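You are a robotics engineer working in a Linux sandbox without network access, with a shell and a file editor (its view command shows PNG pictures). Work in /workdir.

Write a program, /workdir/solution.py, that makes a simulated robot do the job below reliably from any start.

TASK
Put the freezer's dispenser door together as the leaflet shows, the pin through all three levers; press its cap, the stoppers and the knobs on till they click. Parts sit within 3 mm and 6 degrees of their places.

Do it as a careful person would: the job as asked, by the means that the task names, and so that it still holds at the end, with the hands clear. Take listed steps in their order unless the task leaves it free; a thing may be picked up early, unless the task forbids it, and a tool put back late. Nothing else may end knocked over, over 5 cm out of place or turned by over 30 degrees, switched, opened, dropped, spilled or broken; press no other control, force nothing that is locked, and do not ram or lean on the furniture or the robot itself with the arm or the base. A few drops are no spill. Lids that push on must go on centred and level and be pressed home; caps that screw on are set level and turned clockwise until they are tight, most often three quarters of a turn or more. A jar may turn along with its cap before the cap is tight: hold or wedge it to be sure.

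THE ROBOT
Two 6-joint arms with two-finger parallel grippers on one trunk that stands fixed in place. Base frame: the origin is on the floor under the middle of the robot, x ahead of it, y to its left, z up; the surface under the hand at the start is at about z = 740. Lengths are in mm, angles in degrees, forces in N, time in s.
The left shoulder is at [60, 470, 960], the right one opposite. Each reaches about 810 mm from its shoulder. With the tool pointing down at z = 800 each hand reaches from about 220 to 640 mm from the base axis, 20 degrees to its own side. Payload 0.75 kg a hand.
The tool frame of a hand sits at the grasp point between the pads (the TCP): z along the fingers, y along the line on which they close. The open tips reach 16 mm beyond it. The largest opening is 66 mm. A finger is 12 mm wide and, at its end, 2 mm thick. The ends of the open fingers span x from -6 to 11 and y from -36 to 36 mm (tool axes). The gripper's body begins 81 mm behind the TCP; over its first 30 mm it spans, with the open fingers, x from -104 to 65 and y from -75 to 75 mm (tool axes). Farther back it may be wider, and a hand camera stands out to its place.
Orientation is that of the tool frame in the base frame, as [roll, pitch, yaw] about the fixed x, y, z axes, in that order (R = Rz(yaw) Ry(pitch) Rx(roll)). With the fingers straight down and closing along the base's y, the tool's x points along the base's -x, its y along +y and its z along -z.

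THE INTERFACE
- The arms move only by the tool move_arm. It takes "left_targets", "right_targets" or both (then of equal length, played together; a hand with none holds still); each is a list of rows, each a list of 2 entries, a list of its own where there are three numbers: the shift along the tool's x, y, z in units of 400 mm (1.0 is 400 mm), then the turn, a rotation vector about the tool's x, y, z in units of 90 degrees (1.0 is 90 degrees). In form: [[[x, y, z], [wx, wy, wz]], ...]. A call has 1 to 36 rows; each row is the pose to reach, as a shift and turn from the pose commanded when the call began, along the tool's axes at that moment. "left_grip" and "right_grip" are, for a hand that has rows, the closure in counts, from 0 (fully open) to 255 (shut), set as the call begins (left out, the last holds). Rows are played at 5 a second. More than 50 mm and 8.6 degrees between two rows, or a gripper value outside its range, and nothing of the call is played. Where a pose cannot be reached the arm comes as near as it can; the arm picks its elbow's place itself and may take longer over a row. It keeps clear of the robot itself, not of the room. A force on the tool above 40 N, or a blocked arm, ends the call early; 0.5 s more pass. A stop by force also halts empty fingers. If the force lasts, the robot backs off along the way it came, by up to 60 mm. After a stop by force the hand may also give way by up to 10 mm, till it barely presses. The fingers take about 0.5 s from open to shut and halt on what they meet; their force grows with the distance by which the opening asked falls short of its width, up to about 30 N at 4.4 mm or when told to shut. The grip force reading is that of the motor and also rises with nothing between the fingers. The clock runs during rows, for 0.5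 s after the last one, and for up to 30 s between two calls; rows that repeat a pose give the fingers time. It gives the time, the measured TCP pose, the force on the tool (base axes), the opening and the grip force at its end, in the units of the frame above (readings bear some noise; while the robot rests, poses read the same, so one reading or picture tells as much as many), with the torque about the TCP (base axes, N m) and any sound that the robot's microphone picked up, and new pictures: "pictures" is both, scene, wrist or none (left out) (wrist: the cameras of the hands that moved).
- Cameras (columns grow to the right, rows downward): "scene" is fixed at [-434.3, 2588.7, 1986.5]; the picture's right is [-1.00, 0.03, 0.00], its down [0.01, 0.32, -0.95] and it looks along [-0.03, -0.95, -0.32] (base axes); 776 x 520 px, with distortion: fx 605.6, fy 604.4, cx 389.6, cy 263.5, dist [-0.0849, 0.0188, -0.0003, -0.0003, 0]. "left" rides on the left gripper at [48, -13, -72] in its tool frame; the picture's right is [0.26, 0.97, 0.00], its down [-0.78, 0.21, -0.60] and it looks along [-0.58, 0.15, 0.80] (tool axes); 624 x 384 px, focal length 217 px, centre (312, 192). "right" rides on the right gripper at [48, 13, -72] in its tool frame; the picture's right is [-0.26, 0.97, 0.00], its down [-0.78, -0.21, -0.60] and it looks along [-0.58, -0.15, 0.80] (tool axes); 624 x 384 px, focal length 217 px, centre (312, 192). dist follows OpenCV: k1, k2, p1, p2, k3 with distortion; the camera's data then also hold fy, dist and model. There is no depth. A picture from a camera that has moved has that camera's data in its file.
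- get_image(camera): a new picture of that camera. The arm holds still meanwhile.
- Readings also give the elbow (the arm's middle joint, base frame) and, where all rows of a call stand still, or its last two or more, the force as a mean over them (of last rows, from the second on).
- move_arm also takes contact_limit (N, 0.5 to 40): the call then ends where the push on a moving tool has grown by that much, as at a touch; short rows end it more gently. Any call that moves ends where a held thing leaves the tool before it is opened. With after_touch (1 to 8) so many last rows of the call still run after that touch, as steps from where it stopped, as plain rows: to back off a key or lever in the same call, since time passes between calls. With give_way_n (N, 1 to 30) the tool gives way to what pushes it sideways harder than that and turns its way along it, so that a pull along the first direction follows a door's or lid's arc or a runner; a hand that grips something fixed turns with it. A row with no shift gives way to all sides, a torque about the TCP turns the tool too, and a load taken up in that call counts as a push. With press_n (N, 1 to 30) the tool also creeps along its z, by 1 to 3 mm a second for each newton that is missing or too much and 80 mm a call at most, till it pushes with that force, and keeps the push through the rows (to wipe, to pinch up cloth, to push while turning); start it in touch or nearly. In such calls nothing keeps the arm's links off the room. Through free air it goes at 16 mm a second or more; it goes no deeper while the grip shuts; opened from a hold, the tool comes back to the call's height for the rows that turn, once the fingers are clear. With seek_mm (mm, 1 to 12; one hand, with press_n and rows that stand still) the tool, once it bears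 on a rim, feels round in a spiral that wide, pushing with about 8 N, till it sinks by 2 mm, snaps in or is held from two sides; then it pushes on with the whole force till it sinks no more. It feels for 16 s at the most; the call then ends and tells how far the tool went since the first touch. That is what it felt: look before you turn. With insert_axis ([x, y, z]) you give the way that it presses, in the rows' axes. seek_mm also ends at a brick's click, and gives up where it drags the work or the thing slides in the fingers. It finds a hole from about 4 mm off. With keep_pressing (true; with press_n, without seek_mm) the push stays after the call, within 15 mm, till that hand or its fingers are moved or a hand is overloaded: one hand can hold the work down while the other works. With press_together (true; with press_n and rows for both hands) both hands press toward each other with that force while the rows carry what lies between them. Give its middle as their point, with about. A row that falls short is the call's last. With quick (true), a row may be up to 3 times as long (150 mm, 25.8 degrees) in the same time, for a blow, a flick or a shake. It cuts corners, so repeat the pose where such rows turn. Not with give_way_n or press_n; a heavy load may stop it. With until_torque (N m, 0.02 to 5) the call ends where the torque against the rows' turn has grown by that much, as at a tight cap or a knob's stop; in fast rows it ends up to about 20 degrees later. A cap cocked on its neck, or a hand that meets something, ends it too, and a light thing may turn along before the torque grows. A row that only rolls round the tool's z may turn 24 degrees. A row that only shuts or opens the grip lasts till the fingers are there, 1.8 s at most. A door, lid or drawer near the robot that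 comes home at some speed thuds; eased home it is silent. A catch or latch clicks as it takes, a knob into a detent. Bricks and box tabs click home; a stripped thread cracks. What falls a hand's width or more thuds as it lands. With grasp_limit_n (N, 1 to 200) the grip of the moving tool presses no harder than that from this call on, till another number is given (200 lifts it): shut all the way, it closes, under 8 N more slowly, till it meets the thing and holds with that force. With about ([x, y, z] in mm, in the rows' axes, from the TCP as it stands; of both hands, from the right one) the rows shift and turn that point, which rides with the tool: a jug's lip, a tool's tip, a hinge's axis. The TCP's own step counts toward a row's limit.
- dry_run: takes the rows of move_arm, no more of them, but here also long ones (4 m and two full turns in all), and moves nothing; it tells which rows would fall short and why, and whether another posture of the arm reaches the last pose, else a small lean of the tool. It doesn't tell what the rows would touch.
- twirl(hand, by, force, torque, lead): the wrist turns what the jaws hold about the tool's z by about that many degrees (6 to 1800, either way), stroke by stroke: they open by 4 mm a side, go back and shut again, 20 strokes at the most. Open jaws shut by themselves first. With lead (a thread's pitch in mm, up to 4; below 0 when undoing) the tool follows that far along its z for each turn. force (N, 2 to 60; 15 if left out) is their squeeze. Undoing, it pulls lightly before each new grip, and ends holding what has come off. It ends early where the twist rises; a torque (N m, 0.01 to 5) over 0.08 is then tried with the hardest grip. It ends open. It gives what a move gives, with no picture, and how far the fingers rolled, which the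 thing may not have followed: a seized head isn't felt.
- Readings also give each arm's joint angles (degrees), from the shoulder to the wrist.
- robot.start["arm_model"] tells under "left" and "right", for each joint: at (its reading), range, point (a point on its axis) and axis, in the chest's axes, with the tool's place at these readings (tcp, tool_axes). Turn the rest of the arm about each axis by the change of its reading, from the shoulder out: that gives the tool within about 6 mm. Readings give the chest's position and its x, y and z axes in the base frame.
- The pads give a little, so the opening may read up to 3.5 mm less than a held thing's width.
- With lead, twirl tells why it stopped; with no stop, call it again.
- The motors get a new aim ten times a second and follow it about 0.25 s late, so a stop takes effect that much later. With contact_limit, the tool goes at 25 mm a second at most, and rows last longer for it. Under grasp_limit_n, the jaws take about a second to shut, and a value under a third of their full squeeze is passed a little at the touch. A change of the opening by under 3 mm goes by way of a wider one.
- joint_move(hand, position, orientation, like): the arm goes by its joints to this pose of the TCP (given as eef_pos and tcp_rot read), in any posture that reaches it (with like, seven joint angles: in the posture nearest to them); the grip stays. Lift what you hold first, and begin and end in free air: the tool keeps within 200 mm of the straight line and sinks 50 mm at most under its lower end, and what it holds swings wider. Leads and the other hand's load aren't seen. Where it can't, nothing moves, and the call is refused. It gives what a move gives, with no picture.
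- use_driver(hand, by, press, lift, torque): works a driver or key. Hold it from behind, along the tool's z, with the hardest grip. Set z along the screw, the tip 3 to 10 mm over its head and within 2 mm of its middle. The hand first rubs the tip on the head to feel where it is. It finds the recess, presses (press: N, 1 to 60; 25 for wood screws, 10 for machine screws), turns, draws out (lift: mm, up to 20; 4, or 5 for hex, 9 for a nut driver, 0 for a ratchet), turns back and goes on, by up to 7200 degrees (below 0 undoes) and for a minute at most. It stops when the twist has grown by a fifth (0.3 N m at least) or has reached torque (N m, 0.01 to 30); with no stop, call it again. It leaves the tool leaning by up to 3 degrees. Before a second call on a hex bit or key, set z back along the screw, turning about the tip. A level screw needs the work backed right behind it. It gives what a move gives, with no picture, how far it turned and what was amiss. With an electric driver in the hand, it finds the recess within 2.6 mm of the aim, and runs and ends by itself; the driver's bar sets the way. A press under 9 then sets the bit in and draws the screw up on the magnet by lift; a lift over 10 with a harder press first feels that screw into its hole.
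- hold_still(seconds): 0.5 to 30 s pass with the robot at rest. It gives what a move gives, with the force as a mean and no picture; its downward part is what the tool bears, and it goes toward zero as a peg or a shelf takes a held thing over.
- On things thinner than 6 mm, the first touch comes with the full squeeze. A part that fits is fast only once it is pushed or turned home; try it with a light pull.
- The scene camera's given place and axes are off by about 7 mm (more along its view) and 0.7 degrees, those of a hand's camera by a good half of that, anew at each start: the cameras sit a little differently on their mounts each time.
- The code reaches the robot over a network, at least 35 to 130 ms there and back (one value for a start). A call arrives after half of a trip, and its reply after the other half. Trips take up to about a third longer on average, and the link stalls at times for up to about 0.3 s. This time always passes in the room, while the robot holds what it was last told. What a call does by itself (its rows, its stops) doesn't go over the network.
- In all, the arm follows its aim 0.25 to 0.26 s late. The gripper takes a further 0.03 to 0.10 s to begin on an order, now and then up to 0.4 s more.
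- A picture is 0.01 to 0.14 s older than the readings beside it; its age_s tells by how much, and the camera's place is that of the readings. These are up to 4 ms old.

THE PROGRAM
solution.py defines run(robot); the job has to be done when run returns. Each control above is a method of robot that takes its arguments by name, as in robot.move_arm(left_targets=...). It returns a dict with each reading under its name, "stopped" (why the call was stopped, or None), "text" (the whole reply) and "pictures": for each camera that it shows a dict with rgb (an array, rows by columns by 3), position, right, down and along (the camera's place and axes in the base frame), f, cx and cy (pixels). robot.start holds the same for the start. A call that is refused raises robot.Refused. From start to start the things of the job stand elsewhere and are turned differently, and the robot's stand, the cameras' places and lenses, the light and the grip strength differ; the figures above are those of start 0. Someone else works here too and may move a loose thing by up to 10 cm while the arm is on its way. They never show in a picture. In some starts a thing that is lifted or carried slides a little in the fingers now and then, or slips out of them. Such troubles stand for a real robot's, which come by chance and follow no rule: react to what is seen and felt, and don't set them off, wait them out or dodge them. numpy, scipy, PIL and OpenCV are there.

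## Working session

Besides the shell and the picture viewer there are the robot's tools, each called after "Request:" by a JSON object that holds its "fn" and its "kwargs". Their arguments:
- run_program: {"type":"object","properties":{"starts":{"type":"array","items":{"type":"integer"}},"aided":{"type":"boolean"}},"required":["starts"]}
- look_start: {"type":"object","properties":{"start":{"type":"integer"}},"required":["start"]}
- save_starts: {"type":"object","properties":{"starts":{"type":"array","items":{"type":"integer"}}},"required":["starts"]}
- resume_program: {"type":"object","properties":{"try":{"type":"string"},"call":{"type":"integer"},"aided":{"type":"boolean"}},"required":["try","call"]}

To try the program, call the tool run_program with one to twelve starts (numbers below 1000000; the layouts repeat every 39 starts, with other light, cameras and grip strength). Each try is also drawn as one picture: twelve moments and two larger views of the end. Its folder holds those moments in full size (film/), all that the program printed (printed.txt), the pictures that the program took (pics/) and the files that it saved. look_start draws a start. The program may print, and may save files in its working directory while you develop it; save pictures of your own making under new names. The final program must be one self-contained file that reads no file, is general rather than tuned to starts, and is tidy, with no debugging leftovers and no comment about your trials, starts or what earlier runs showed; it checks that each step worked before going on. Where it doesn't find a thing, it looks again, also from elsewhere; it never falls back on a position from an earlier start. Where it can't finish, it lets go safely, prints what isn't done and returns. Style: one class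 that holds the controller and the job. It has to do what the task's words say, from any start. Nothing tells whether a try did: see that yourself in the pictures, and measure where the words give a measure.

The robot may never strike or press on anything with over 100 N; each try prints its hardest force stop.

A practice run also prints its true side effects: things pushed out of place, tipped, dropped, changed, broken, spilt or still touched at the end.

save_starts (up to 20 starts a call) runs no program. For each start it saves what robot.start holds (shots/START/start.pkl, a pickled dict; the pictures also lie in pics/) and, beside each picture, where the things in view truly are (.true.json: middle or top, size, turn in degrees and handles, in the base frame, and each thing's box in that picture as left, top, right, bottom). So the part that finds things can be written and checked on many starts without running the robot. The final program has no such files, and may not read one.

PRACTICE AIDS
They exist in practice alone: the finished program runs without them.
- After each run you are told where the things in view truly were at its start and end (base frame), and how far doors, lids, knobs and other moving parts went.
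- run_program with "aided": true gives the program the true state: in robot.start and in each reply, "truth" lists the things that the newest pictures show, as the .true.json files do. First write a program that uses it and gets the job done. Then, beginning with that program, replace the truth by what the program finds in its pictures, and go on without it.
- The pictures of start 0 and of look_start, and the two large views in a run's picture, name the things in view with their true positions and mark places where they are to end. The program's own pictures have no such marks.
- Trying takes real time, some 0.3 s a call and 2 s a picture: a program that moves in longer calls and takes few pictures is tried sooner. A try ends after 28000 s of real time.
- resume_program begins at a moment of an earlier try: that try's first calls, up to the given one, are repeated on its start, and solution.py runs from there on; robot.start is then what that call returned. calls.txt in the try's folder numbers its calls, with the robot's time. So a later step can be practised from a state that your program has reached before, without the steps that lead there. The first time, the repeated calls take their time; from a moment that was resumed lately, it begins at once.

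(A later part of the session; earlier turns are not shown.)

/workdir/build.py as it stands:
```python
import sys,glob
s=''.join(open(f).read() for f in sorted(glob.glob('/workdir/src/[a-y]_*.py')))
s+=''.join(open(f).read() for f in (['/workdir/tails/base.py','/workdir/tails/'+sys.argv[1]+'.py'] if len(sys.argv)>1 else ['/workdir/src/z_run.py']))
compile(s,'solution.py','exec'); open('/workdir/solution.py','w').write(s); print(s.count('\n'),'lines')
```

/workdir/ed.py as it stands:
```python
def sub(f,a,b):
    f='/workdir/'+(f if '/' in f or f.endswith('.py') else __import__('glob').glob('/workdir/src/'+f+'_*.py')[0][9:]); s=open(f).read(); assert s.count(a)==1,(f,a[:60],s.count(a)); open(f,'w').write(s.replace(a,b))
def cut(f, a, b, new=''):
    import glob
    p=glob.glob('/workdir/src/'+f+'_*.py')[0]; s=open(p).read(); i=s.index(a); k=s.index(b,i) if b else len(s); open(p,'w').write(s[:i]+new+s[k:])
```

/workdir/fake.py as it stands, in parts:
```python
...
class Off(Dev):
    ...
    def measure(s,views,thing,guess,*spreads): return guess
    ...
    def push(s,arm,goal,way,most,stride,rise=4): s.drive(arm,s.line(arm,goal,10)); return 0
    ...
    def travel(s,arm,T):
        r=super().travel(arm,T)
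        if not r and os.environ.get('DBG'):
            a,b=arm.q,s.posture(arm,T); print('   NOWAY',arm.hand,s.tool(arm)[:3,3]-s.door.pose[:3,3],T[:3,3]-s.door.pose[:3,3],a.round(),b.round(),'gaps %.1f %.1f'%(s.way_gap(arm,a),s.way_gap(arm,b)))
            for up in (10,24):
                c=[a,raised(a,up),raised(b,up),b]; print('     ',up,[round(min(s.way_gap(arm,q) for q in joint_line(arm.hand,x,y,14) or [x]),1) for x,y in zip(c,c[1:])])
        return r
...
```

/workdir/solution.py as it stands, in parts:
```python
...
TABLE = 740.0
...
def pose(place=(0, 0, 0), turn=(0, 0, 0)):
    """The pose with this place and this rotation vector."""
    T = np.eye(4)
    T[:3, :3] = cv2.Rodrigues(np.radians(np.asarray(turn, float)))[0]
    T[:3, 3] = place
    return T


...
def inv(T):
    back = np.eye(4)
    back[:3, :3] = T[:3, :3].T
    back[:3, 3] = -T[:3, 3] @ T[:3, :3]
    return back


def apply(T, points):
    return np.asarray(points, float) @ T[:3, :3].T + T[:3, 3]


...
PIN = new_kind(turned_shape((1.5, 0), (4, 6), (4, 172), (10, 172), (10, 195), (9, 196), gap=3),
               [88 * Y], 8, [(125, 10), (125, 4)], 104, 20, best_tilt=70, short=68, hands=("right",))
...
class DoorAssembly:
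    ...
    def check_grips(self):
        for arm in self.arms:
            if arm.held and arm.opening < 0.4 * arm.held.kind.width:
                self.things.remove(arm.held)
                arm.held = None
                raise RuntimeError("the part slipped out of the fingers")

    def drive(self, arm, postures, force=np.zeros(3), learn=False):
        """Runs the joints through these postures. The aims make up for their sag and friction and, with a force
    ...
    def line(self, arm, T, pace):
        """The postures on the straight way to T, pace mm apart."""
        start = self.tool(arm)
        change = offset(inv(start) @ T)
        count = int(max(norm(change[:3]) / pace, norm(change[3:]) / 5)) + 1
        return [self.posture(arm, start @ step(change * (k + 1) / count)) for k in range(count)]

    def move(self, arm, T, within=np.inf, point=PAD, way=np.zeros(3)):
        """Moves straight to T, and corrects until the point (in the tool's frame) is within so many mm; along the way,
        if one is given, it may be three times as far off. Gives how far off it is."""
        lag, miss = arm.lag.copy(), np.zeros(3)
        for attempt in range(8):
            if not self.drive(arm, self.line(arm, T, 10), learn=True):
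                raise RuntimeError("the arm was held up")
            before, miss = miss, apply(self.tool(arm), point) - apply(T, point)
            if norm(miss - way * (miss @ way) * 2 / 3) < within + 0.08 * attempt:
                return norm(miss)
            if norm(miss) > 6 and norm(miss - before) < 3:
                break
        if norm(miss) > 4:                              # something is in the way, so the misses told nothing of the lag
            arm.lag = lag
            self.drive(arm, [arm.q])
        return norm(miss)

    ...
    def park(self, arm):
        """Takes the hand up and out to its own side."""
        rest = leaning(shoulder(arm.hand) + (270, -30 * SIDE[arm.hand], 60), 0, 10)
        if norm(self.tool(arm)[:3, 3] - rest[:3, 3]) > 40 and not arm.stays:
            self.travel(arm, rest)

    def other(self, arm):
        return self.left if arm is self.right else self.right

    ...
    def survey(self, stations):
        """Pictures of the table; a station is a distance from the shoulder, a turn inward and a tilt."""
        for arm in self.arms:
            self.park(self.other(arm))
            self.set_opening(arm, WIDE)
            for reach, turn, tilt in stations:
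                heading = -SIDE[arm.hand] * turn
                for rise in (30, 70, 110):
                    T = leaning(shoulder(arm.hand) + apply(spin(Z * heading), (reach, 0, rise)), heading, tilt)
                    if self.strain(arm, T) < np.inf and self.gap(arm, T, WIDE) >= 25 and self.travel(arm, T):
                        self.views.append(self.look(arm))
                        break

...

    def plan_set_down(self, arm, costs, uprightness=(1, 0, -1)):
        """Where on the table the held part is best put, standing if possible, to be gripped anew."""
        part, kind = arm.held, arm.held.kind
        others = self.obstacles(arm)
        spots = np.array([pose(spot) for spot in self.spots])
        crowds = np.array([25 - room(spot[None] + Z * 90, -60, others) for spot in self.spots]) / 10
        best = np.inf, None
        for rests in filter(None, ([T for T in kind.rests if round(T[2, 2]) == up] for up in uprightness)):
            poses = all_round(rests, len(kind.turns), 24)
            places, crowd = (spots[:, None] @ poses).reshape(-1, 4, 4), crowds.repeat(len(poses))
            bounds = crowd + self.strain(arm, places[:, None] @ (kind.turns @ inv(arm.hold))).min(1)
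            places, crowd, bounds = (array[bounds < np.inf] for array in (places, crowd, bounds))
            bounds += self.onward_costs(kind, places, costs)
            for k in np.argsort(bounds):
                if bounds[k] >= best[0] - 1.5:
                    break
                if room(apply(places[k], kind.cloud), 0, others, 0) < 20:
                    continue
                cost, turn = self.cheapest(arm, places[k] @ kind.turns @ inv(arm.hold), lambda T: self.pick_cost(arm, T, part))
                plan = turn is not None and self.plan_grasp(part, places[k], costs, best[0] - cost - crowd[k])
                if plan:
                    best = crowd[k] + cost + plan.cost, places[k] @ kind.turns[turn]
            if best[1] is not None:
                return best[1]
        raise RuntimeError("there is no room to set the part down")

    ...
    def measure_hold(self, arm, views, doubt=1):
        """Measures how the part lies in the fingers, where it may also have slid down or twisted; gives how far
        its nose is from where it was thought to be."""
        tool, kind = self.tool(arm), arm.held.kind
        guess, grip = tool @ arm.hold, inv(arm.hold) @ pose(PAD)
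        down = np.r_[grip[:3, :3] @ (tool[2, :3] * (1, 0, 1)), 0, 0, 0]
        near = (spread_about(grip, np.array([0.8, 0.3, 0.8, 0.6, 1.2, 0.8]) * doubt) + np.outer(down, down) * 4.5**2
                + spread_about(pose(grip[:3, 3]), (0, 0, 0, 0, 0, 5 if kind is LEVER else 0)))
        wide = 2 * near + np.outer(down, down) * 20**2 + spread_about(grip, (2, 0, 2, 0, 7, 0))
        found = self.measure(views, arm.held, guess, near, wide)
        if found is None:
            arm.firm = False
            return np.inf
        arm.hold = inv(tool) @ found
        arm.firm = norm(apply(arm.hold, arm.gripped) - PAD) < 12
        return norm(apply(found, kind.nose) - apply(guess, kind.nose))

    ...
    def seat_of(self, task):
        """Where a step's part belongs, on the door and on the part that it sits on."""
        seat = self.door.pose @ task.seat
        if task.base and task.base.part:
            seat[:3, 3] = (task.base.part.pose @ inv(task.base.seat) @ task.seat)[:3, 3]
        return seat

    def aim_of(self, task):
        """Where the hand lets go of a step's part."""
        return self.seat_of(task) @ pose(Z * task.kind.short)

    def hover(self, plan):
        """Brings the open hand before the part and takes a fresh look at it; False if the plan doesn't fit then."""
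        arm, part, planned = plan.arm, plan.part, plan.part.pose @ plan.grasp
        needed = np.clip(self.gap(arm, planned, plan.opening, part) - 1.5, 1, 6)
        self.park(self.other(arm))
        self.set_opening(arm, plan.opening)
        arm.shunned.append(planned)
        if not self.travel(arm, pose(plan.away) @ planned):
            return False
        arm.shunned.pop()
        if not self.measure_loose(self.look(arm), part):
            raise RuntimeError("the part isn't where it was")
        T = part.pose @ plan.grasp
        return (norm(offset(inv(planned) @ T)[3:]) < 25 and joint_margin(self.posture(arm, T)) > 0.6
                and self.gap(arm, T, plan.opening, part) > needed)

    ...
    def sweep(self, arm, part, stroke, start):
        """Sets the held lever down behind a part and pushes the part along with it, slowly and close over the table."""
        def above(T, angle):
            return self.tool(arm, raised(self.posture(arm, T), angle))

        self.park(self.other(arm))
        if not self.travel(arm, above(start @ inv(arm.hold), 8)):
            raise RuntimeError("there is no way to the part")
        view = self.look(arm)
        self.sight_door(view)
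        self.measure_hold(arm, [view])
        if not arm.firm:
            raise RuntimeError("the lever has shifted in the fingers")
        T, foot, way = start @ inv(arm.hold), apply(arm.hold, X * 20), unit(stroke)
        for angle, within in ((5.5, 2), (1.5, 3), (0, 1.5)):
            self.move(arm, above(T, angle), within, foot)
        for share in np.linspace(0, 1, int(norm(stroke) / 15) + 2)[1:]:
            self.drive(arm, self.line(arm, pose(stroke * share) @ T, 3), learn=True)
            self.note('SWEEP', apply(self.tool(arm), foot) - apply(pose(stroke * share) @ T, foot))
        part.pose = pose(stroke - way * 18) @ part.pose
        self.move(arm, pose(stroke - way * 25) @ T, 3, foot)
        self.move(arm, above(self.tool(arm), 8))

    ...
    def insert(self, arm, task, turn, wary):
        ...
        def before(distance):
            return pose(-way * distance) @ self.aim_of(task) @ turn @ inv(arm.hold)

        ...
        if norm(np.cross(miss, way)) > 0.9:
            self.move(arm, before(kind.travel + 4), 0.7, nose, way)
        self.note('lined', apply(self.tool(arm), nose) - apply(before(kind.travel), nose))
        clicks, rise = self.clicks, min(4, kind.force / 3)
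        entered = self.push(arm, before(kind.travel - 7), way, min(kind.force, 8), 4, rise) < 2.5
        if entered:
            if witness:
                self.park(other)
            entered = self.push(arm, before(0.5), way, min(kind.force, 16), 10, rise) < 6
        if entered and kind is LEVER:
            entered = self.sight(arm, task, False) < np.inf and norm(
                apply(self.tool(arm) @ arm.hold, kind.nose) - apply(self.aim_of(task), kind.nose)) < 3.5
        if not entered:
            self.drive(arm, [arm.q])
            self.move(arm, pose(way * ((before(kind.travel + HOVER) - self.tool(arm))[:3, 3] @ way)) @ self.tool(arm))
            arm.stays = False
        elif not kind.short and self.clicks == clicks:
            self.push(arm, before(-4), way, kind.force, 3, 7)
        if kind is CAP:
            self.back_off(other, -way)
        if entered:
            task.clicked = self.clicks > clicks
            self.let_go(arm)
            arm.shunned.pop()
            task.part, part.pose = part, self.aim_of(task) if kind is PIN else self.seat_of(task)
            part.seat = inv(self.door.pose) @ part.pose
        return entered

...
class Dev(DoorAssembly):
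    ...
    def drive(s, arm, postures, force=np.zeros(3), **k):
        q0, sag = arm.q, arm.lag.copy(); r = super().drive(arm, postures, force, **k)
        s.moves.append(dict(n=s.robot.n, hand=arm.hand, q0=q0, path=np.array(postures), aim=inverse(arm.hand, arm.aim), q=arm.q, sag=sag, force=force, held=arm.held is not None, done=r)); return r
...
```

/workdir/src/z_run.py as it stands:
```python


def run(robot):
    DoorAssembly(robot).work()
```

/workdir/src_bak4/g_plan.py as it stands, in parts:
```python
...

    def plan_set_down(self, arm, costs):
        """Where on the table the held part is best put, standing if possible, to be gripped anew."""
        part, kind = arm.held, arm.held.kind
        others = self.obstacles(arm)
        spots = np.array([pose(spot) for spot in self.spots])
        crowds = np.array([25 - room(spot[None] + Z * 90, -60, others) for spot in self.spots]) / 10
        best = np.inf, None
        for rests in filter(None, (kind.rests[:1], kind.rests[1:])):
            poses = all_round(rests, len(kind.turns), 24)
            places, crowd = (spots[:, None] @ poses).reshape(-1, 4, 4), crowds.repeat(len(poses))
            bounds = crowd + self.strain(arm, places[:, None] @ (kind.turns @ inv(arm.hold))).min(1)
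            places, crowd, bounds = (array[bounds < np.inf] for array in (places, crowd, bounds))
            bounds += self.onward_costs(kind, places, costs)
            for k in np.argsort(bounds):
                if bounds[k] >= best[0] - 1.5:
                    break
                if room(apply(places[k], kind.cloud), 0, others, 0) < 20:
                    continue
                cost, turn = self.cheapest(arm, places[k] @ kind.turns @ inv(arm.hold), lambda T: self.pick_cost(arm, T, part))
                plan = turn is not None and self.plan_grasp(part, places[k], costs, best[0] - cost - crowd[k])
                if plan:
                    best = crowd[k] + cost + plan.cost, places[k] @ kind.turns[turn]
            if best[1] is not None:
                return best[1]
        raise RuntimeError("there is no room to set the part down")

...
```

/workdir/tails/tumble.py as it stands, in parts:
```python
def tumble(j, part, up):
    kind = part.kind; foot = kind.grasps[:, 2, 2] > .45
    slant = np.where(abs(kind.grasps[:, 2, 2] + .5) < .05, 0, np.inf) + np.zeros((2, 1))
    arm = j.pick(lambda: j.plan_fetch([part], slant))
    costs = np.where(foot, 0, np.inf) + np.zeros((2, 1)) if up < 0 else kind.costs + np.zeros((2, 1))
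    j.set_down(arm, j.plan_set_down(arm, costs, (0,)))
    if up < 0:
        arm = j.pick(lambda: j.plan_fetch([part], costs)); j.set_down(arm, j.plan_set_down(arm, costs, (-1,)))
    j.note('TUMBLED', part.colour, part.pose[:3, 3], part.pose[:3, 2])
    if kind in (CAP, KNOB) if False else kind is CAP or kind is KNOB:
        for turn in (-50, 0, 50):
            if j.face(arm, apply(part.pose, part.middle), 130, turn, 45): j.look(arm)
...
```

```bash
cd /workdir && cp -r src src_bak9 && cat > /tmp/e40.py <<'EOF'
from ed import sub, cut
sub('e', "if arm.held and arm.opening < 0.4 * arm.held.kind.width:", "if arm.held and arm.opening < 2:")
sub('e', """            if not self.drive(arm, self.line(arm, T, 10), learn=True):
                raise RuntimeError("the arm was held up")
""", """            if not self.drive(arm, self.line(arm, T, 10), learn=True):
                arm.lag = lag
                raise RuntimeError("the arm was held up")
""")
sub('h', """        found = self.measure(views, arm.held, guess, near, wide)
""", """        found = self.measure(views, arm.held, guess, *(near, wide)[:len(views) if kind is PIN else 2])
""")
sub('h', """            entered = self.push(arm, before(0.5), way, min(kind.force, 16), 10, rise) < 6
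""", """            entered = self.push(arm, before(0.5), way, min(kind.force, 16), 10, rise) < (13 if kind is PIN else 6)
""")
sub('h', """            task.part, part.pose = part, self.aim_of(task) if kind is PIN else self.seat_of(task)
""", """            seat = self.seat_of(task)
            task.part, part.pose = part, seat @ pose(Z * (inv(seat) @ part.pose)[2, 3] * (kind is PIN))
""")
sub('h', """        arm.shunned.pop()
        part.pose = place
""", """        arm.shunned.pop()
        part.pose = pose(Z * (TABLE - apply(place, part.kind.cloud)[:, 2].min())) @ place
""")
sub('h', """        self.park(self.other(arm))
        if not self.travel(arm, above(start @ inv(arm.hold), 8)):
            raise RuntimeError("there is no way to the part")
""", """        self.park(self.other(arm))
        arm.shunned.append(start @ inv(arm.hold))
        if not self.travel(arm, above(arm.shunned[-1], 8)):
            raise RuntimeError("there is no way to the part")
""")
sub('h', """            self.move(arm, above(T, angle), within, foot)
        for share""", """            if self.move(arm, above(T, angle), within, foot) > 6:
                raise RuntimeError("the lever doesn't get down behind the part")
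        arm.shunned.pop()
        for share""")
sub('g', """    def plan_set_down(self, arm, costs, uprightness=(1, 0, -1)):
        \"\"\"Where on the table the held part is best put, standing if possible, to be gripped anew.\"\"\"
""", """    def plan_set_down(self, arm, costs):
        \"\"\"Where on the table the held part is best put to be gripped anew: standing if possible, and if the
        fingertips reach past it, from just over the table.\"\"\"
""")
sub('g', """        for rests in filter(None, ([T for T in kind.rests if round(T[2, 2]) == up] for up in uprightness)):
""", """        standing, lying, upturned = ([T for T in kind.rests if round(T[2, 2]) == up] for up in (1, 0, -1))
        for rests in filter(None, (standing, lying, upturned, [pose(Z * 9) @ T for T in lying])):
""")
sub('tails/tumble.py', "def tumble(j, part, up):", """def only(j, arm, costs, up):
    kind = arm.held.kind; keep = kind.rests; kind.rests = [T for T in keep if round(T[2, 2]) == up]
    try: return j.plan_set_down(arm, costs)
    finally: kind.rests = keep
def tumble(j, part, up):""")
sub('tails/tumble.py', "j.plan_set_down(arm, costs, (0,))", "only(j, arm, costs, 0)")
sub('tails/tumble.py', "j.plan_set_down(arm, costs, (-1,))", "only(j, arm, costs, -1)")
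EOF
PYTHONPATH=$PYTHONPATH:/workdir python /tmp/e40.py && grep -n "uprightness\|plan_set_down" *.py tails/*.py | grep -v solution.py; cat fake.py | head -70; cat sw.py
```

```text
pt.py:17:                    place=j.plan_set_down(arm,seat); pl=place is not None and j.plan_grasp(p,place,seat,30); r+='>'+('%s%.0f'%(pl.arm.hand[0].upper(),pl.cost) if pl else 'NO')
tails/tumble.py:3:    try: return j.plan_set_down(arm, costs)
# offline control-flow test with an ideal kinematic robot
from dev import *
exec(open('tails/base.py').read())
A=pickle.load(open('allp.pkl','rb')); LAG*=0; LAG_DOUBT*=0
class Fake:
    Refused=KeyError
    def __init__(s,S): s.start=S; s.T={h:read_pose(S,h) for h in HANDS}; s.w={h:66. for h in HANDS}; s.t=0; s.worst=(99,)
    def reply(s,**k):
        r=dict(stopped=None,text='',time=s.t,**k)
        for h in HANDS: r.update({h+'_eef_pos':s.T[h][:3,3],h+'_tcp_rot':Rotation.from_matrix(s.T[h][:3,:3]).as_euler('xyz',degrees=True),h+'_grip_width':s.w[h],h+'_ft_force':0,h+'_joint angles':0})
        return r
    def joint_move(s,**k): return s.reply()
    def move_arm(s,**k):
        for h in HANDS:
            if h+'_targets' in k:
                T0=s.T[h]; arm=s.job.arms[HANDS.index(h)]
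                for r in k[h+'_targets']:
                    s.T[h]=T0@step((np.array(r)*[[400],[90]]).ravel()); s.t+=.2; m=joint_margin(inverse(h,s.T[h]))
                    if m<s.worst[0]: s.worst=(round(m,1),s.job.robot.n)
                s.t+=.6
            if h+'_grip' in k:
                w=66-k[h+'_grip']*66/255; pad=apply(s.T[h],PAD)[None]
                near=[p for p in s.job.things if p.kind and p.seat is None and clearance(p.shape,apply(inv(p.pose),pad))[0]<7]
                s.w[h]=max(w,near[0].kind.width-1.3) if near and w<1 else w
        return s.reply()
class Off(Dev):
    def look(s,arm): s.robot.n+=1; s.pics.append(0); return Record(arm=arm)
    def sight_door(s,v): return True
    def measure(s,views,thing,guess,*spreads): return guess
    def look_over_table(s): pass
    def push(s,arm,goal,way,most,stride,rise=4): s.drive(arm,s.line(arm,goal,10)); return 0
    def face(s,*a):
        r=super().face(*a)
        if not r: s.note('NOFACE')
        return r
    def travel(s,arm,T):
        r=super().travel(arm,T)
        if not r and os.environ.get('DBG'):
            a,b=arm.q,s.posture(arm,T); print('   NOWAY',arm.hand,s.tool(arm)[:3,3]-s.door.pose[:3,3],T[:3,3]-s.door.pose[:3,3],a.round(),b.round(),'gaps %.1f %.1f'%(s.way_gap(arm,a),s.way_gap(arm,b)))
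            for up in (10,24):
                c=[a,raised(a,up),raised(b,up),b]; print('     ',up,[round(min(s.way_gap(arm,q) for q in joint_line(arm.hand,x,y,14) or [x]),1) for x,y in zip(c,c[1:])])
        return r
import os, dev
dev.righted=lambda views,part,others: part.pose
BY={v:k for k,v in NAMES.items()}; SH={id(x):x for x in (LEAFLET_FOOT,HOLDER,CRADLE,LEAFLET,DOOR)}; KI={NAMES[id(k.shape)]:k for k in (VALVE,STOPPER,LEVER,PIN,CAP,KNOB)}
def setup_true(n):
    S=pickle.load(open('shots/%d/start.pkl'%n,'rb')); F=Fake(S); j=F.job=Off(F); T=A[n]; j.robot.truth=[list(T.values()) if isinstance(T,dict) else T]
    true_fixtures(j); c=j.door.pose[:3,3]
    try: true_leaflet(j)
    except IndexError: j.things.append(new_thing(LEAFLET,pose((c[0]+200,c[1],TABLE),Y*27)))
    true_parts(j); P=GRID[::6,::6].reshape(-1,3)-Z*CELL; j.spots=P[(P[:,0]>230)&(P[:,0]<c[0]+180)&(abs(P[:,1]-c[1])<480)]
    return F,j
def setup(st):
    if st[0]=='t': return setup_true(int(st[1:]))
    S=pickle.load(open('shots/%d/start.pkl'%(int(st.split('start')[-1])%39),'rb')); F=Fake(S); j=F.job=Off(F); M=pickle.load(open(glob.glob('maps/*%s.pkl'%st)[0],'rb'))
    j.things=[new_thing(KI[n].shape if n in KI else sh or SH[BY[n]],T,KI.get(n),c if n in KI else None) for n,sh,T,c in M['things']]; j.door=j.things[0]; j.spots=M['spots']
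    for a,m in zip(j.arms,M['mounts']): a.mount=m
    return F,j
for st in sys.argv[1:] if __name__=='__main__' else ():
    F,j=setup(st)
    t0=time.time(); rep=[]
    for task in j.steps:
        n=len(j.notes)
        if not j.loose(task): task.part=new_thing(task.kind.shape,j.seat_of(task),task.kind,task.colour); task.part.seat=task.seat; j.things.append(task.part); rep.append('-'); continue
        try: j.make_room(); j.do_step(task); bad=''
        except RuntimeError as e:
            bad='!'+str(e)[:22]+str((j.loose(task)[0].pose-j.door.pose)[:2,3].round()); p=(j.holder() and j.holder().held) or task.part or j.loose(task)[0]; task.part=p; p.seat=task.seat; p.pose=j.seat_of(task)
            for arm in j.arms: arm.held=None; arm.stays=False
        L=[l.split() for l in j.notes[n:]]; rep.append(task.name.split()[-1][0]+'>'.join(l[2][0]*(l[2]!=task.colour)+l[3][0].upper()+'%.0f'%float(l[4])+'(%s)'%l[l.index('gap')+1]*(float(l[l.index('gap')+1])<6) for l in L if l[1]=='PLAN')+'?'*sum(l[1]=='NOFACE' for l in L)+bad)
    print(st,*rep,'margin',*F.worst,'%.0fs'%(time.time()-t0),flush=True)
# sw.py MAP: offline make_room test
from fake import *
for st in sys.argv[1:]:
    F,j=setup(st); t0=time.time(); note=j.note
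    j.note=lambda *a:(note(*a),a[0] in('STROKE','PLAN','RELAY') and print('  %3.0f'%(time.time()-t0),j.notes[-1][:150],flush=True))
    print(st,j.door.pose[:2,3].round())
    try: j.make_room()
    except RuntimeError as e: print('ERR',e)
    print('left',[(NAMES[id(t.shape)],(t.pose-j.door.pose)[:2,3].round()) for t in j.things if t.kind and j.cramped(t)],F.worst,'%.0fs'%(time.time()-t0))
```

```bash
cd /workdir && grep -n "STROKE\|SWEEP\|RECOVER\|PLAN\|RELAY\|GRIP" runs/028_start143/notes.txt | cut -c1-200 | head -90; cat runs/028_start143/printed.txt | head -30
```

```text
71:[53] STROKE [ 0. 52.  0.] 9 14.23
72:[53] PLAN steel left 14.9 [605.5 239.1] tilt 50.15 lean 0.11 head -74.15 gap 25 [-9.5 33.2 28.8]
74:[60] GRIP 6.9 [-0.9  0.6  1.2 -0.  -0.2  0.1] [-7.9, 2.6, 2.9] [-10.5  44.7  80.1 -62.9  46.8 107.1]
78:[74] RELAY [593.7 173.1 739.6] up 1.0
82:[84] RECOVER
123:[116] STROKE [ 0. 52.  0.] 9 14.25
124:[116] PLAN steel left 14.81 [596.  173.6] tilt 49.88 lean 0.11 head -96.82 gap 25 [ 4.  34.2 29. ]
126:[128] GRIP 7.3 [-0.   0.7  0.5  0.1 -0.2  0.3] [-9.4, 3.0, 1.1] [-15.3  57.1  54.9 -52.7  66.8 103.9]
130:[145] RELAY [665.7 442.9 739.6] up 1.0
134:[156] RECOVER
174:[188] STROKE [ 0. 52.  0.] 9 14.39
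175:[188] PLAN steel left 14.99 [669.2 440.6] tilt 50.01 lean 0.12 head -73.26 gap 25 [-10.   33.   28.9]
177:[201] GRIP 11.0 [ 2.1 -1.4  1.   0.2 -0.  -0.5] [-4.1, -1.7, 2.1] [ 11.2  57.4  54.8 -52.3  68.5 104.4]
181:[212] SWEEP [-0.4  1.8  1. ]
182:[213] SWEEP [-0.4 -0.9 -1.3]
183:[214] SWEEP [-0.2  0.6 -0.6]
184:[215] SWEEP [ 0.2 -1.2  1.1]
185:[217] RELAY [593.7 173.1 739.6] up 1.0
190:[227] PLAN red left 8.08 [598.   60.7] tilt 30.01 lean -0.01 head -72.0 gap 5.97 [-6.9 21.4 39. ]
192:[230] STROKE [ 0. 52.  0.] 9 9.62
193:[230] PLAN steel left 9.68 [593.7 173.1] tilt 30.0 lean 0.0 head -48.0 gap 25 [-15.1  16.7  39. ]
195:[238] GRIP 7.2 [-1.3 -0.1 -0.2  0.  -0.  -0.1] [-4.1, 3.4, 1.3] [-27.1  41.2  76.5 -16.8  31.6  34.5]
199:[249] SWEEP [-2.5 -2.9 -1.4]
200:[250] SWEEP [-2.4 -0.9 -1.5]
201:[251] SWEEP [-1.2 -1.2 -1.5]
202:[252] SWEEP [-0.5  0.7 -1.3]
203:[254] RELAY [593.7 250.9 739.6] up 1.0
208:[264] PLAN red left 0.85 [595.6  89.5] tilt 30.0 lean 0.08 head -47.98 gap 12.45 [-15.1  16.7  39. ]
210:[267] STROKE [-26. -45.   0.] 13 7.14
211:[267] PLAN steel right 15.54 [354.7 222.8] tilt 50.27 lean -0.03 head 69.56 gap 25 [-12.1 -32.4  28.8]
213:[277] GRIP 6.6 [-0.2  0.  -0.5 -0.1 -0.1  0. ] [-3.8, -8.3, 3.2] [65.2 68.2 32.9  3.1 28.8 -2.2]
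217:[290] SWEEP [ 0.4 -0.8 -1.6]
218:[291] SWEEP [-0.3 -1.3 -1.5]
219:[292] SWEEP [ 0.6  0.3 -1.2]
220:[293] SWEEP [ 0.1 -0.5  0.9]
221:[295] RELAY [ 614.  -256.   739.6] up 1.0
225:[303] PLAN cream right 5.53 [ 611.1 -136.5] tilt 40.02 lean 0.02 head 86.89 gap 8.48 [ -1.6 -28.9  34.5]
227:[306] STROKE [ 33.5 -58.    0. ] 26 13.25
228:[306] PLAN steel right 13.59 [ 614. -256.] tilt 40.0 lean 0.0 head -8.0 gap 25 [-28.6   4.   34.5]
231:[315] GRIP 10.8 [-0.6  0.7  1.2 -0.1 -0.2  0.6] [-3.8, -2.4, 1.9] [ 27.4  40.6  82.7 -47.4  31.7  74.9]
232:[316] RECOVER
399:[384] STROKE [ 33.5 -58.    0. ] 26 13.33
400:[384] PLAN steel left 22.33 [593.6 249.6] tilt 9.81 lean 0.37 head -24.15 gap 25 [-7.1  2.9 44.3]
402:[394] GRIP 11.2 [-0.1 -0.2 -0.7  0.1 -0.1  0.1] [8.1, -3.7, 0.4] [-24.1  48.8  66.    1.3  51.6   1.9]
404:[396] RELAY [375.3 -48.2 739.6] up 1.0
409:[405] PLAN steel right 13.88 [375.3 -48.2] tilt 40.0 lean 0.0 head 136.0 gap 14.39 [ 20.8 -20.1  34.5]
411:[413] GRIP 7.0 [-0.4 -0.1 -0.8  0.2 -0.4  0.1] [2.3, 1.4, 5.5] [  38.4   46.2   71.5   42.6   73.5 -111.8]
415:[430] SWEEP [-0.2 -0.3 -1.5]
416:[431] SWEEP [-0.7 -0.1  0.1]
417:[432] SWEEP [-0.3 -0.8  0.2]
418:[433] SWEEP [ 0.5 -0.4 -0.6]
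419:[434] SWEEP [-0.4  0.7  0. ]
420:[437] RELAY [ 687.2 -405.7  739.6] up 1.0
424:[446] PLAN pink right 10.29 [672.2 -85.4] tilt 40.04 lean 0.02 head 27.86 gap 9.16 [ 0.  0. 45.]
426:[449] PLAN white left 1.18 [673.1 283.7] tilt 29.97 lean -0.03 head -16.01 gap 25 [-21.6   6.2  39. ]
428:[459] GRIP 22.8 [-0.7  0.1  0.8  0.1  0.1  0.1] [9.2, -2.8, 0.6] [-18.4  48.   64.1   2.6  34.4  -1.5]
451:[483] PLAN blue right 0.37 [408.8  58.6] tilt 20.05 lean -0.04 head 55.98 gap 25 [ -8.7 -12.8  42.3]
453:[491] GRIP 22.4 [ 0.6  1.   0.5 -0.1 -0.1 -0. ] [-4.8, -9.2, 0.0] [56.1 53.2 51.4 -0.4 55.5  2.8]
476:[515] PLAN white right 2.56 [418.4 136.9] tilt 40.07 lean -0.11 head 55.99 gap 25 [-16.3 -24.   34.4]
478:[529] GRIP 22.4 [-0.7  0.6 -1.7  0.   0.2 -0. ] [3.8, 5.6, 0.1] [59.7 58.7 46.9 -5.2 35.2  9.5]
499:[555] PLAN red left 3.49 [ 345.5 -120.8] tilt 29.96 lean -0.0 head -64.0 gap 25 [-9.9 20.2 39. ]
501:[563] GRIP 16.7 [ 0.3  0.3  0.3 -0.2  0.1  0.1] [-2.8, 9.1, 1.7] [-65.6  55.1  58.6   2.4  32.6  -0.6]
522:[585] PLAN red left 11.98 [595.4  92.2] tilt 29.99 lean -0.01 head -48.0 gap 12.67 [-15.   16.7  39. ]
524:[592] GRIP 16.7 [-2.2  1.1 -1.  -0.2 -0.2  0.4] [2.6, 0.6, 0.8] [-34.2  55.5  57.5 -10.2  34.3  23.1]
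526:[594] RELAY [364. -88. 740.] up 1.0
531:[604] PLAN red right 2.13 [364. -88.] tilt 0.0 lean 0.0 head 56.0 gap 25 [-0. -0. 45.]
533:[611] GRIP 16.5 [ 1.2 -0.9  0.6  0.4  0.1 -0.1] [0.3, 0.3, 3.4] [50.9 40.2 82.8 -0.4 57.2 -2.4]
552:[635] PLAN steel left 0.63 [377.5 408.4] tilt 19.65 lean 0.21 head -55.38 gap 25 [-8.7 12.4 42.4]
554:[645] GRIP 10.8 [-0.1 -0.  -0.9  0.1 -0.   0.2] [-0.7, 1.8, -0.4] [ -2.9  14.  135.1 -39.9  20.7  91.7]
577:[671] PLAN steel right 0.58 [ 687.2 -405.7] tilt 20.0 lean 0.0 head 24.0 gap 25 [-14.1  -6.3  42.3]
579:[680] GRIP 11.1 [ 1.1 -0.   0.7  0.2  0.1 -0.1] [5.8, 0.0, 0.5] [  3.3  59.6  46.8   8.6  55.2 -23. ]
600:[704] RECOVER
725:[773] RECOVER
851:[839] RECOVER
951:[905] RECOVER
1079:[971] RECOVER
left valve: the arm was held up
left valve: the arm was held up
left valve: the part slipped out of the fingers
right lever: the part isn't to be seen
right lever: the part isn't to be seen
right lever: the part isn't to be seen
right lever: the part isn't to be seen
right lever: the part isn't to be seen
right lever: the part isn't to be seen
Not done: right lever, pin, cap, cream knob, pink knob, brown knob
off: 0 0 0 0 0 2 2 ? ? ? ? ? ?
calls 1038 pics 304 cpu 726
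```

```bash
cd /workdir && export OMP_NUM_THREADS=1 && (timeout 500 python fake.py start0 start19 2>&1 | tail -5) ; python build.py full
```

```text
start0 vL0 vL0 vL1 sL2 sR2 lL0 lL0 lL1 pR5 cL4 kR1 kR0 kR0 margin 7.3 117 93s
start19 vsL23>sR14>pR10>R0 vL9 vL9>R0 sL4 sR2 lL1 lR3 lL20>R0 pR4 cL3 kR2 kR10 kR0 margin 2.5 409 117s
2043 lines
```

Request:
{"fn": "run_program", "kwargs": {"starts": [175,182,144,146,147,148,149,150], "aided": true}}

```text
start 175: the program ran to its end; ended at 1235 s after 686 calls; force stops 0; side effects: none; picture: runs/030_start175/film.png
truly, at the start (base frame, mm): draw valve middle [453.0, 298.0, 784.0], turned -144.0 degrees; draw lever middle [606.0, 234.0, 785.0], turned -69.0 degrees; twist valve middle [630.0, 91.0, 784.0], turned -25.0 degrees; draw lever middle [522.0, 256.0, 785.0], turned 4.0 degrees; draw valve middle [369.0, 46.0, 784.0], turned 160.0 degrees; draw lever middle [662.0, 19.0, 785.0], turned -138.0 degrees; pivot pin middle [395.0, -326.0, 762.0], turned 0.0 degrees; lever knob middle [678.0, -171.0, 761.0], turned 45.0 degrees; lever knob middle [651.0, -56.0, 761.0], turned -42.0 degrees; lever knob middle [570.0, -463.0, 761.0], turned 112.0 degrees; prime stopper middle [355.0, -107.0, 764.0], turned 150.0 degrees; prime stopper middle [605.0, -267.0, 764.0], turned -27.0 degrees; pin cap middle [376.0, 103.0, 752.0], turned 70.0 degrees; dispenser door middle [519.0, -100.0, 809.0], turned -90.0 degrees
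truly, at the end (base frame, mm): draw lever middle [501.0, -46.0, 891.0], turned -90.0 degrees; twist valve middle [520.0, -100.0, 828.0], turned -23.0 degrees; draw lever middle [502.0, -100.0, 891.0], turned -89.0 degrees; draw valve middle [520.0, -46.0, 828.0], turned 121.0 degrees; draw lever middle [502.0, -156.0, 891.0], turned -90.0 degrees; pivot pin middle [486.0, -105.0, 857.0], turned 0.0 degrees; lever knob middle [493.0, -46.0, 942.0], turned 69.0 degrees; lever knob middle [494.0, -100.0, 942.0], turned -30.0 degrees; lever knob middle [493.0, -156.0, 942.0], turned 153.0 degrees; prime stopper middle [528.0, -16.0, 840.0], turned 142.0 degrees; pin cap middle [486.0, -10.0, 858.0], turned -180.0 degrees; dispenser door middle [519.0, -100.0, 809.0], turned -90.0 degrees
left valve: the lever doesn't get down behind the part
The door is put together.
off: 1 0 0 0 0 1 2 2 1 0 1 0 1
calls 686 pics 143 cpu 292

start 182: the program ran to its end; ended at 2546 s after 1296 calls; force stops 3, the hardest at 40 N; side effects: none; picture: runs/030_start182/film.png
truly, at the start (base frame, mm): draw valve middle [425.0, 133.0, 784.0], turned 135.0 degrees; draw lever middle [377.0, 214.0, 785.0], turned -110.0 degrees; twist valve middle [414.0, 55.0, 784.0], turned -159.0 degrees; draw lever middle [402.0, 400.0, 785.0], turned -106.0 degrees; draw valve middle [680.0, 276.0, 784.0], turned -166.0 degrees; draw lever middle [597.0, 230.0, 785.0], turned 99.0 degrees; pivot pin middle [395.0, -276.0, 762.0], turned 0.0 degrees; lever knob middle [631.0, -113.0, 761.0], turned 125.0 degrees; lever knob middle [651.0, -50.0, 761.0], turned 55.0 degrees; lever knob middle [612.0, -398.0, 761.0], turned 18.0 degrees; prime stopper middle [349.0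, -124.0, 764.0], turned 151.0 degrees; prime stopper middle [603.0, 21.0, 764.0], turned -101.0 degrees; pin cap middle [482.0, 192.0, 752.0], turned 92.0 degrees; dispenser door middle [519.0, -50.0, 809.0], turned -90.0 degrees
truly, at the end (base frame, mm): draw valve middle [521.0, -105.0, 828.0], turned -160.0 degrees; draw lever middle [501.0, 4.0, 891.0], turned -90.0 degrees; twist valve middle [520.0, -50.0, 828.0], turned 170.0 degrees; draw lever middle [502.0, -105.0, 891.0], turned -90.0 degrees; draw valve middle [520.0, 5.0, 828.0], turned -164.0 degrees; draw lever middle [502.0, -50.0, 891.0], turned -89.0 degrees; pivot pin middle [486.0, -55.0, 857.0], turned 0.0 degrees; lever knob middle [493.0, 4.0, 942.0], turned 79.0 degrees; prime stopper middle [528.0, 34.0, 840.0], turned 144.0 degrees; prime stopper middle [528.0, -134.0, 840.0], turned -85.0 degrees; pin cap middle [486.0, 40.0, 857.0], turned -180.0 degrees
left valve: the arm was held up
left valve: the part isn't where it was
left valve: the fingers missed the part
left valve: the lever doesn't get down behind the part
middle valve: the lever doesn't get down behind the part
middle valve: the part slipped out of the fingers
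middle valve: the arm was held up
right stopper: the arm was held up
The door is put together.
off: 0 0 1 0 0 1 2 2 1 1 1 0 0
calls 1296 pics 289 cpu 909

start 144: the program ran to its end; ended at 1062 s after 569 calls; force stops 0; side effects: none; picture: runs/030_start144/film.png
truly, at the start (base frame, mm): draw valve middle [496.0, 391.0, 784.0], turned 72.0 degrees; draw lever middle [282.0, -23.0, 785.0], turned 151.0 degrees; twist valve middle [459.0, 129.0, 784.0], turned -149.0 degrees; draw lever middle [468.0, 274.0, 785.0], turned -32.0 degrees; draw valve middle [640.0, 230.0, 784.0], turned -2.0 degrees; draw lever middle [606.0, -8.0, 785.0], turned -150.0 degrees; pivot pin middle [345.0, -326.0, 762.0], turned 0.0 degrees; lever knob middle [577.0, -124.0, 761.0], turned 134.0 degrees; lever knob middle [444.0, -423.0, 761.0], turned -83.0 degrees; lever knob middle [335.0, -113.0, 761.0], turned -156.0 degrees; prime stopper middle [396.0, -463.0, 764.0], turned -51.0 degrees; prime stopper middle [404.0, -346.0, 764.0], turned 180.0 degrees; pin cap middle [373.0, -165.0, 752.0], turned -82.0 degrees; dispenser door middle [469.0, -100.0, 809.0], turned -90.0 degrees
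truly, at the end (base frame, mm): draw valve middle [470.0, -154.0, 828.0], turned -20.0 degrees; draw lever middle [451.0, -99.0, 891.0], turned -90.0 degrees; twist valve middle [470.0, -100.0, 828.0], turned -109.0 degrees; draw lever middle [451.0, -45.0, 891.0], turned -90.0 degrees; draw valve middle [470.0, -45.0, 828.0], turned -49.0 degrees; draw lever middle [452.0, -155.0, 891.0], turned -90.0 degrees; pivot pin middle [436.0, -104.0, 857.0], turned 0.0 degrees; lever knob middle [443.0, -45.0, 942.0], turned 124.0 degrees; lever knob middle [443.0, -99.0, 942.0], turned -51.0 degrees; lever knob middle [444.0, -155.0, 942.0], turned -166.0 degrees; prime stopper middle [478.0, -184.0, 840.0], turned 36.0 degrees; prime stopper middle [477.0, -16.0, 841.0], turned -98.0 degrees; pin cap middle [435.0, -9.0, 857.0], turned 0.0 degrees; dispenser door middle [469.0, -100.0, 809.0], turned -90.0 degrees
The door is put together.
off: 0 0 1 1 0 1 1 2 1 2 1 1 0
calls 569 pics 118 cpu 221

start 146: the program ran to its end; ended at 965 s after 543 calls; force stops 0; side effects: none; picture: runs/030_start146/film.png
truly, at the start (base frame, mm): draw valve middle [620.0, 202.0, 784.0], turned -146.0 degrees; draw lever middle [752.0, 212.0, 785.0], turned -60.0 degrees; twist valve middle [619.0, 289.0, 784.0], turned -136.0 degrees; draw lever middle [583.0, 114.0, 785.0], turned 94.0 degrees; draw valve middle [596.0, -48.0, 784.0], turned 105.0 degrees; draw lever middle [353.0, 61.0, 785.0], turned 113.0 degrees; pivot pin middle [345.0, -326.0, 762.0], turned 0.0 degrees; lever knob middle [290.0, -431.0, 761.0], turned 99.0 degrees; lever knob middle [408.0, -522.0, 761.0], turned 9.0 degrees; lever knob middle [605.0, -97.0, 761.0], turned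 -166.0 degrees; prime stopper middle [585.0, -203.0, 764.0], turned 110.0 degrees; prime stopper middle [581.0, -273.0, 764.0], turned 4.0 degrees; dispenser door middle [469.0, -100.0, 809.0], turned -90.0 degrees
truly, at the end (base frame, mm): draw valve middle [469.0, -45.0, 828.0], turned 171.0 degrees; draw lever middle [452.0, -100.0, 891.0], turned -90.0 degrees; twist valve middle [470.0, -100.0, 828.0], turned -160.0 degrees; draw lever middle [452.0, -154.0, 891.0], turned -90.0 degrees; draw valve middle [470.0, -154.0, 828.0], turned 74.0 degrees; draw lever middle [451.0, -45.0, 891.0], turned -90.0 degrees; pivot pin middle [435.0, -105.0, 857.0], turned 0.0 degrees; lever knob middle [443.0, -45.0, 942.0], turned 78.0 degrees; lever knob middle [444.0, -100.0, 942.0], turned 68.0 degrees; lever knob middle [444.0, -154.0, 942.0], turned -174.0 degrees; prime stopper middle [478.0, -184.0, 840.0], turned 6.0 degrees; prime stopper middle [478.0, -16.0, 840.0], turned 44.0 degrees; pin cap middle [435.0, -10.0, 858.0], turned 0.0 degrees; dispenser door middle [469.0, -100.0, 809.0], turned -90.0 degrees
The door is put together.
off: 1 0 1 0 0 1 2 2 2 1 1 0 1
calls 543 pics 115 cpu 181

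start 147: the program ran to its end; ended at 1079 s after 585 calls; force stops 0; side effects: none; picture: runs/030_start147/film.png
truly, at the start (base frame, mm): draw valve middle [396.0, 205.0, 784.0], turned 27.0 degrees; draw lever middle [293.0, -110.0, 785.0], turned 71.0 degrees; twist valve middle [576.0, 4.0, 784.0], turned 162.0 degrees; draw lever middle [470.0, 187.0, 785.0], turned -146.0 degrees; draw valve middle [606.0, -79.0, 784.0], turned -82.0 degrees; draw lever middle [381.0, 50.0, 785.0], turned -160.0 degrees; pivot pin middle [346.0, -326.0, 762.0], turned 0.0 degrees; lever knob middle [579.0, -151.0, 761.0], turned 18.0 degrees; lever knob middle [288.0, -163.0, 761.0], turned 105.0 degrees; lever knob middle [417.0, -358.0, 761.0], turned 43.0 degrees; prime stopper middle [614.0, -223.0, 764.0], turned 27.0 degrees; prime stopper middle [469.0, -471.0, 764.0], turned -94.0 degrees; pin cap middle [293.0, 326.0, 752.0], turned -148.0 degrees; dispenser door middle [469.0, -100.0, 809.0], turned -90.0 degrees
truly, at the end (base frame, mm): draw valve middle [470.0, -154.0, 828.0], turned 98.0 degrees; draw lever middle [452.0, -99.0, 891.0], turned -90.0 degrees; twist valve middle [470.0, -99.0, 828.0], turned 170.0 degrees; draw lever middle [452.0, -154.0, 891.0], turned -90.0 degrees; draw valve middle [471.0, -44.0, 828.0], turned -51.0 degrees; draw lever middle [452.0, -45.0, 891.0], turned -90.0 degrees; pivot pin middle [436.0, -104.0, 857.0], turned 0.0 degrees; lever knob middle [444.0, -45.0, 942.0], turned 94.0 degrees; lever knob middle [444.0, -99.0, 942.0], turned 95.0 degrees; lever knob middle [444.0, -154.0, 942.0], turned 99.0 degrees; prime stopper middle [478.0, -15.0, 840.0], turned 84.0 degrees; prime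 stopper middle [478.0, -183.0, 840.0], turned -158.0 degrees; pin cap middle [436.0, -9.0, 857.0], turned 180.0 degrees; dispenser door middle [469.0, -99.0, 809.0], turned -90.0 degrees
brown knob: the part isn't where it was
The door is put together.
off: 1 0 0 0 0 2 2 2 1 1 1 0 0
calls 585 pics 127 cpu 195

start 148: the program ran to its end; ended at 989 s after 526 calls; force stops 0; side effects: none; picture: runs/030_start148/film.png
truly, at the start (base frame, mm): draw valve middle [445.0, 113.0, 784.0], turned 145.0 degrees; draw lever middle [386.0, 377.0, 785.0], turned 175.0 degrees; twist valve middle [318.0, 296.0, 784.0], turned 32.0 degrees; draw lever middle [402.0, 255.0, 785.0], turned 150.0 degrees; draw valve middle [260.0, 203.0, 784.0], turned 84.0 degrees; draw lever middle [315.0, -45.0, 785.0], turned -38.0 degrees; pivot pin middle [296.0, -276.0, 762.0], turned 0.0 degrees; lever knob middle [409.0, -462.0, 761.0], turned -21.0 degrees; lever knob middle [501.0, -349.0, 761.0], turned 54.0 degrees; prime stopper middle [530.0, -4.0, 764.0], turned -159.0 degrees; prime stopper middle [544.0, -122.0, 764.0], turned 157.0 degrees; pin cap middle [455.0, 161.0, 752.0], turned -79.0 degrees; dispenser door middle [419.0, -50.0, 809.0], turned -90.0 degrees; leaflet middle [690.0, -56.0, 873.0], turned -88.0 degrees
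truly, at the end (base frame, mm): draw valve middle [420.0, 5.0, 828.0], turned 121.0 degrees; draw lever middle [402.0, -50.0, 891.0], turned -90.0 degrees; twist valve middle [420.0, -50.0, 828.0], turned -15.0 degrees; draw lever middle [402.0, 5.0, 891.0], turned -90.0 degrees; lever knob middle [394.0, 5.0, 942.0], turned 32.0 degrees; lever knob middle [394.0, -105.0, 942.0], turned 35.0 degrees; prime stopper middle [428.0, -134.0, 840.0], turned -167.0 degrees; prime stopper middle [428.0, 34.0, 840.0], turned -163.0 degrees; pin cap middle [386.0, 40.0, 857.0], turned 0.0 degrees; ring binder middle [720.0, -630.0, 899.0], turned -90.0 degrees
The door is put together.
off: 0 0 0 0 0 2 2 2 1 1 0 0 0
calls 526 pics 113 cpu 179

start 149: the program ran to its end; ended at 1244 s after 663 calls; force stops 0; side effects: none; picture: runs/030_start149/film.png
truly, at the start (base frame, mm): draw valve middle [428.0, 225.0, 784.0], turned -74.0 degrees; draw lever middle [462.0, 334.0, 785.0], turned 50.0 degrees; twist valve middle [383.0, 139.0, 784.0], turned 1.0 degrees; draw lever middle [588.0, 168.0, 785.0], turned 164.0 degrees; draw valve middle [380.0, 89.0, 784.0], turned 77.0 degrees; draw lever middle [306.0, 277.0, 785.0], turned -80.0 degrees; pivot pin middle [345.0, -326.0, 762.0], turned 0.0 degrees; lever knob middle [499.0, -480.0, 761.0], turned -103.0 degrees; lever knob middle [573.0, -384.0, 761.0], turned 39.0 degrees; lever knob middle [561.0, -70.0, 761.0], turned 100.0 degrees; prime stopper middle [549.0, -328.0, 764.0], turned 77.0 degrees; prime stopper middle [591.0, -2.0, 764.0], turned 58.0 degrees; pin cap middle [606.0, -152.0, 752.0], turned 156.0 degrees; dispenser door middle [469.0, -100.0, 809.0], turned -90.0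 degrees
truly, at the end (base frame, mm): draw valve middle [471.0, -155.0, 828.0], turned -138.0 degrees; draw lever middle [452.0, -100.0, 891.0], turned -90.0 degrees; twist valve middle [470.0, -100.0, 828.0], turned -54.0 degrees; draw lever middle [452.0, -156.0, 891.0], turned -90.0 degrees; draw valve middle [470.0, -45.0, 828.0], turned 77.0 degrees; draw lever middle [452.0, -45.0, 891.0], turned -90.0 degrees; pivot pin middle [436.0, -105.0, 857.0], turned 0.0 degrees; lever knob middle [444.0, -45.0, 942.0], turned -53.0 degrees; lever knob middle [444.0, -100.0, 942.0], turned 70.0 degrees; lever knob middle [444.0, -156.0, 942.0], turned 50.0 degrees; prime stopper middle [478.0, -16.0, 840.0], turned 131.0 degrees; prime stopper middle [478.0, -184.0, 840.0], turned -85.0 degrees; pin cap middle [436.0, -10.0, 857.0], turned 0.0 degrees; dispenser door middle [469.0, -100.0, 809.0], turned -90.0 degrees
The door is put together.
off: 0 0 1 0 0 2 2 2 1 1 0 0 1
calls 663 pics 134 cpu 241

start 150: the program ran to its end; ended at 1110 s after 602 calls; force stops 0; side effects: none; picture: runs/030_start150/film.png
truly, at the start (base frame, mm): draw valve middle [304.0, 329.0, 784.0], turned 25.0 degrees; draw lever middle [598.0, 156.0, 785.0], turned 38.0 degrees; twist valve middle [329.0, 153.0, 784.0], turned 155.0 degrees; draw lever middle [601.0, 70.0, 785.0], turned -13.0 degrees; draw valve middle [589.0, -41.0, 784.0], turned -180.0 degrees; draw lever middle [313.0, 22.0, 785.0], turned -61.0 degrees; pivot pin middle [345.0, -326.0, 762.0], turned 0.0 degrees; lever knob middle [414.0, -483.0, 761.0], turned -73.0 degrees; lever knob middle [619.0, -414.0, 761.0], turned 100.0 degrees; prime stopper middle [308.0, -117.0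, 764.0], turned 6.0 degrees; pin cap middle [522.0, 98.0, 752.0], turned 23.0 degrees; dispenser door middle [469.0, -100.0, 809.0], turned -90.0 degrees
truly, at the end (base frame, mm): draw valve middle [470.0, -154.0, 828.0], turned -39.0 degrees; draw lever middle [452.0, -155.0, 891.0], turned -90.0 degrees; twist valve middle [470.0, -99.0, 828.0], turned 106.0 degrees; draw lever middle [452.0, -100.0, 891.0], turned -90.0 degrees; draw valve middle [470.0, -44.0, 828.0], turned 157.0 degrees; draw lever middle [451.0, -45.0, 891.0], turned -90.0 degrees; pivot pin middle [436.0, -104.0, 857.0], turned 0.0 degrees; lever knob middle [443.0, -45.0, 942.0], turned 149.0 degrees; lever knob middle [444.0, -100.0, 942.0], turned -30.0 degrees; lever knob middle [444.0, -155.0, 942.0], turned 134.0 degrees; prime stopper middle [478.0, -184.0, 840.0], turned 35.0 degrees; prime stopper middle [478.0, -16.0, 840.0], turned 72.0 degrees; pin cap middle [436.0, -9.0, 857.0], turned -180.0 degrees; dispenser door middle [469.0, -100.0, 809.0], turned -90.0 degrees
cap: the part isn't where it was
The door is put together.
off: 1 1 1 0 0 1 2 2 1 1 1 0 0
calls 602 pics 134 cpu 202
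```

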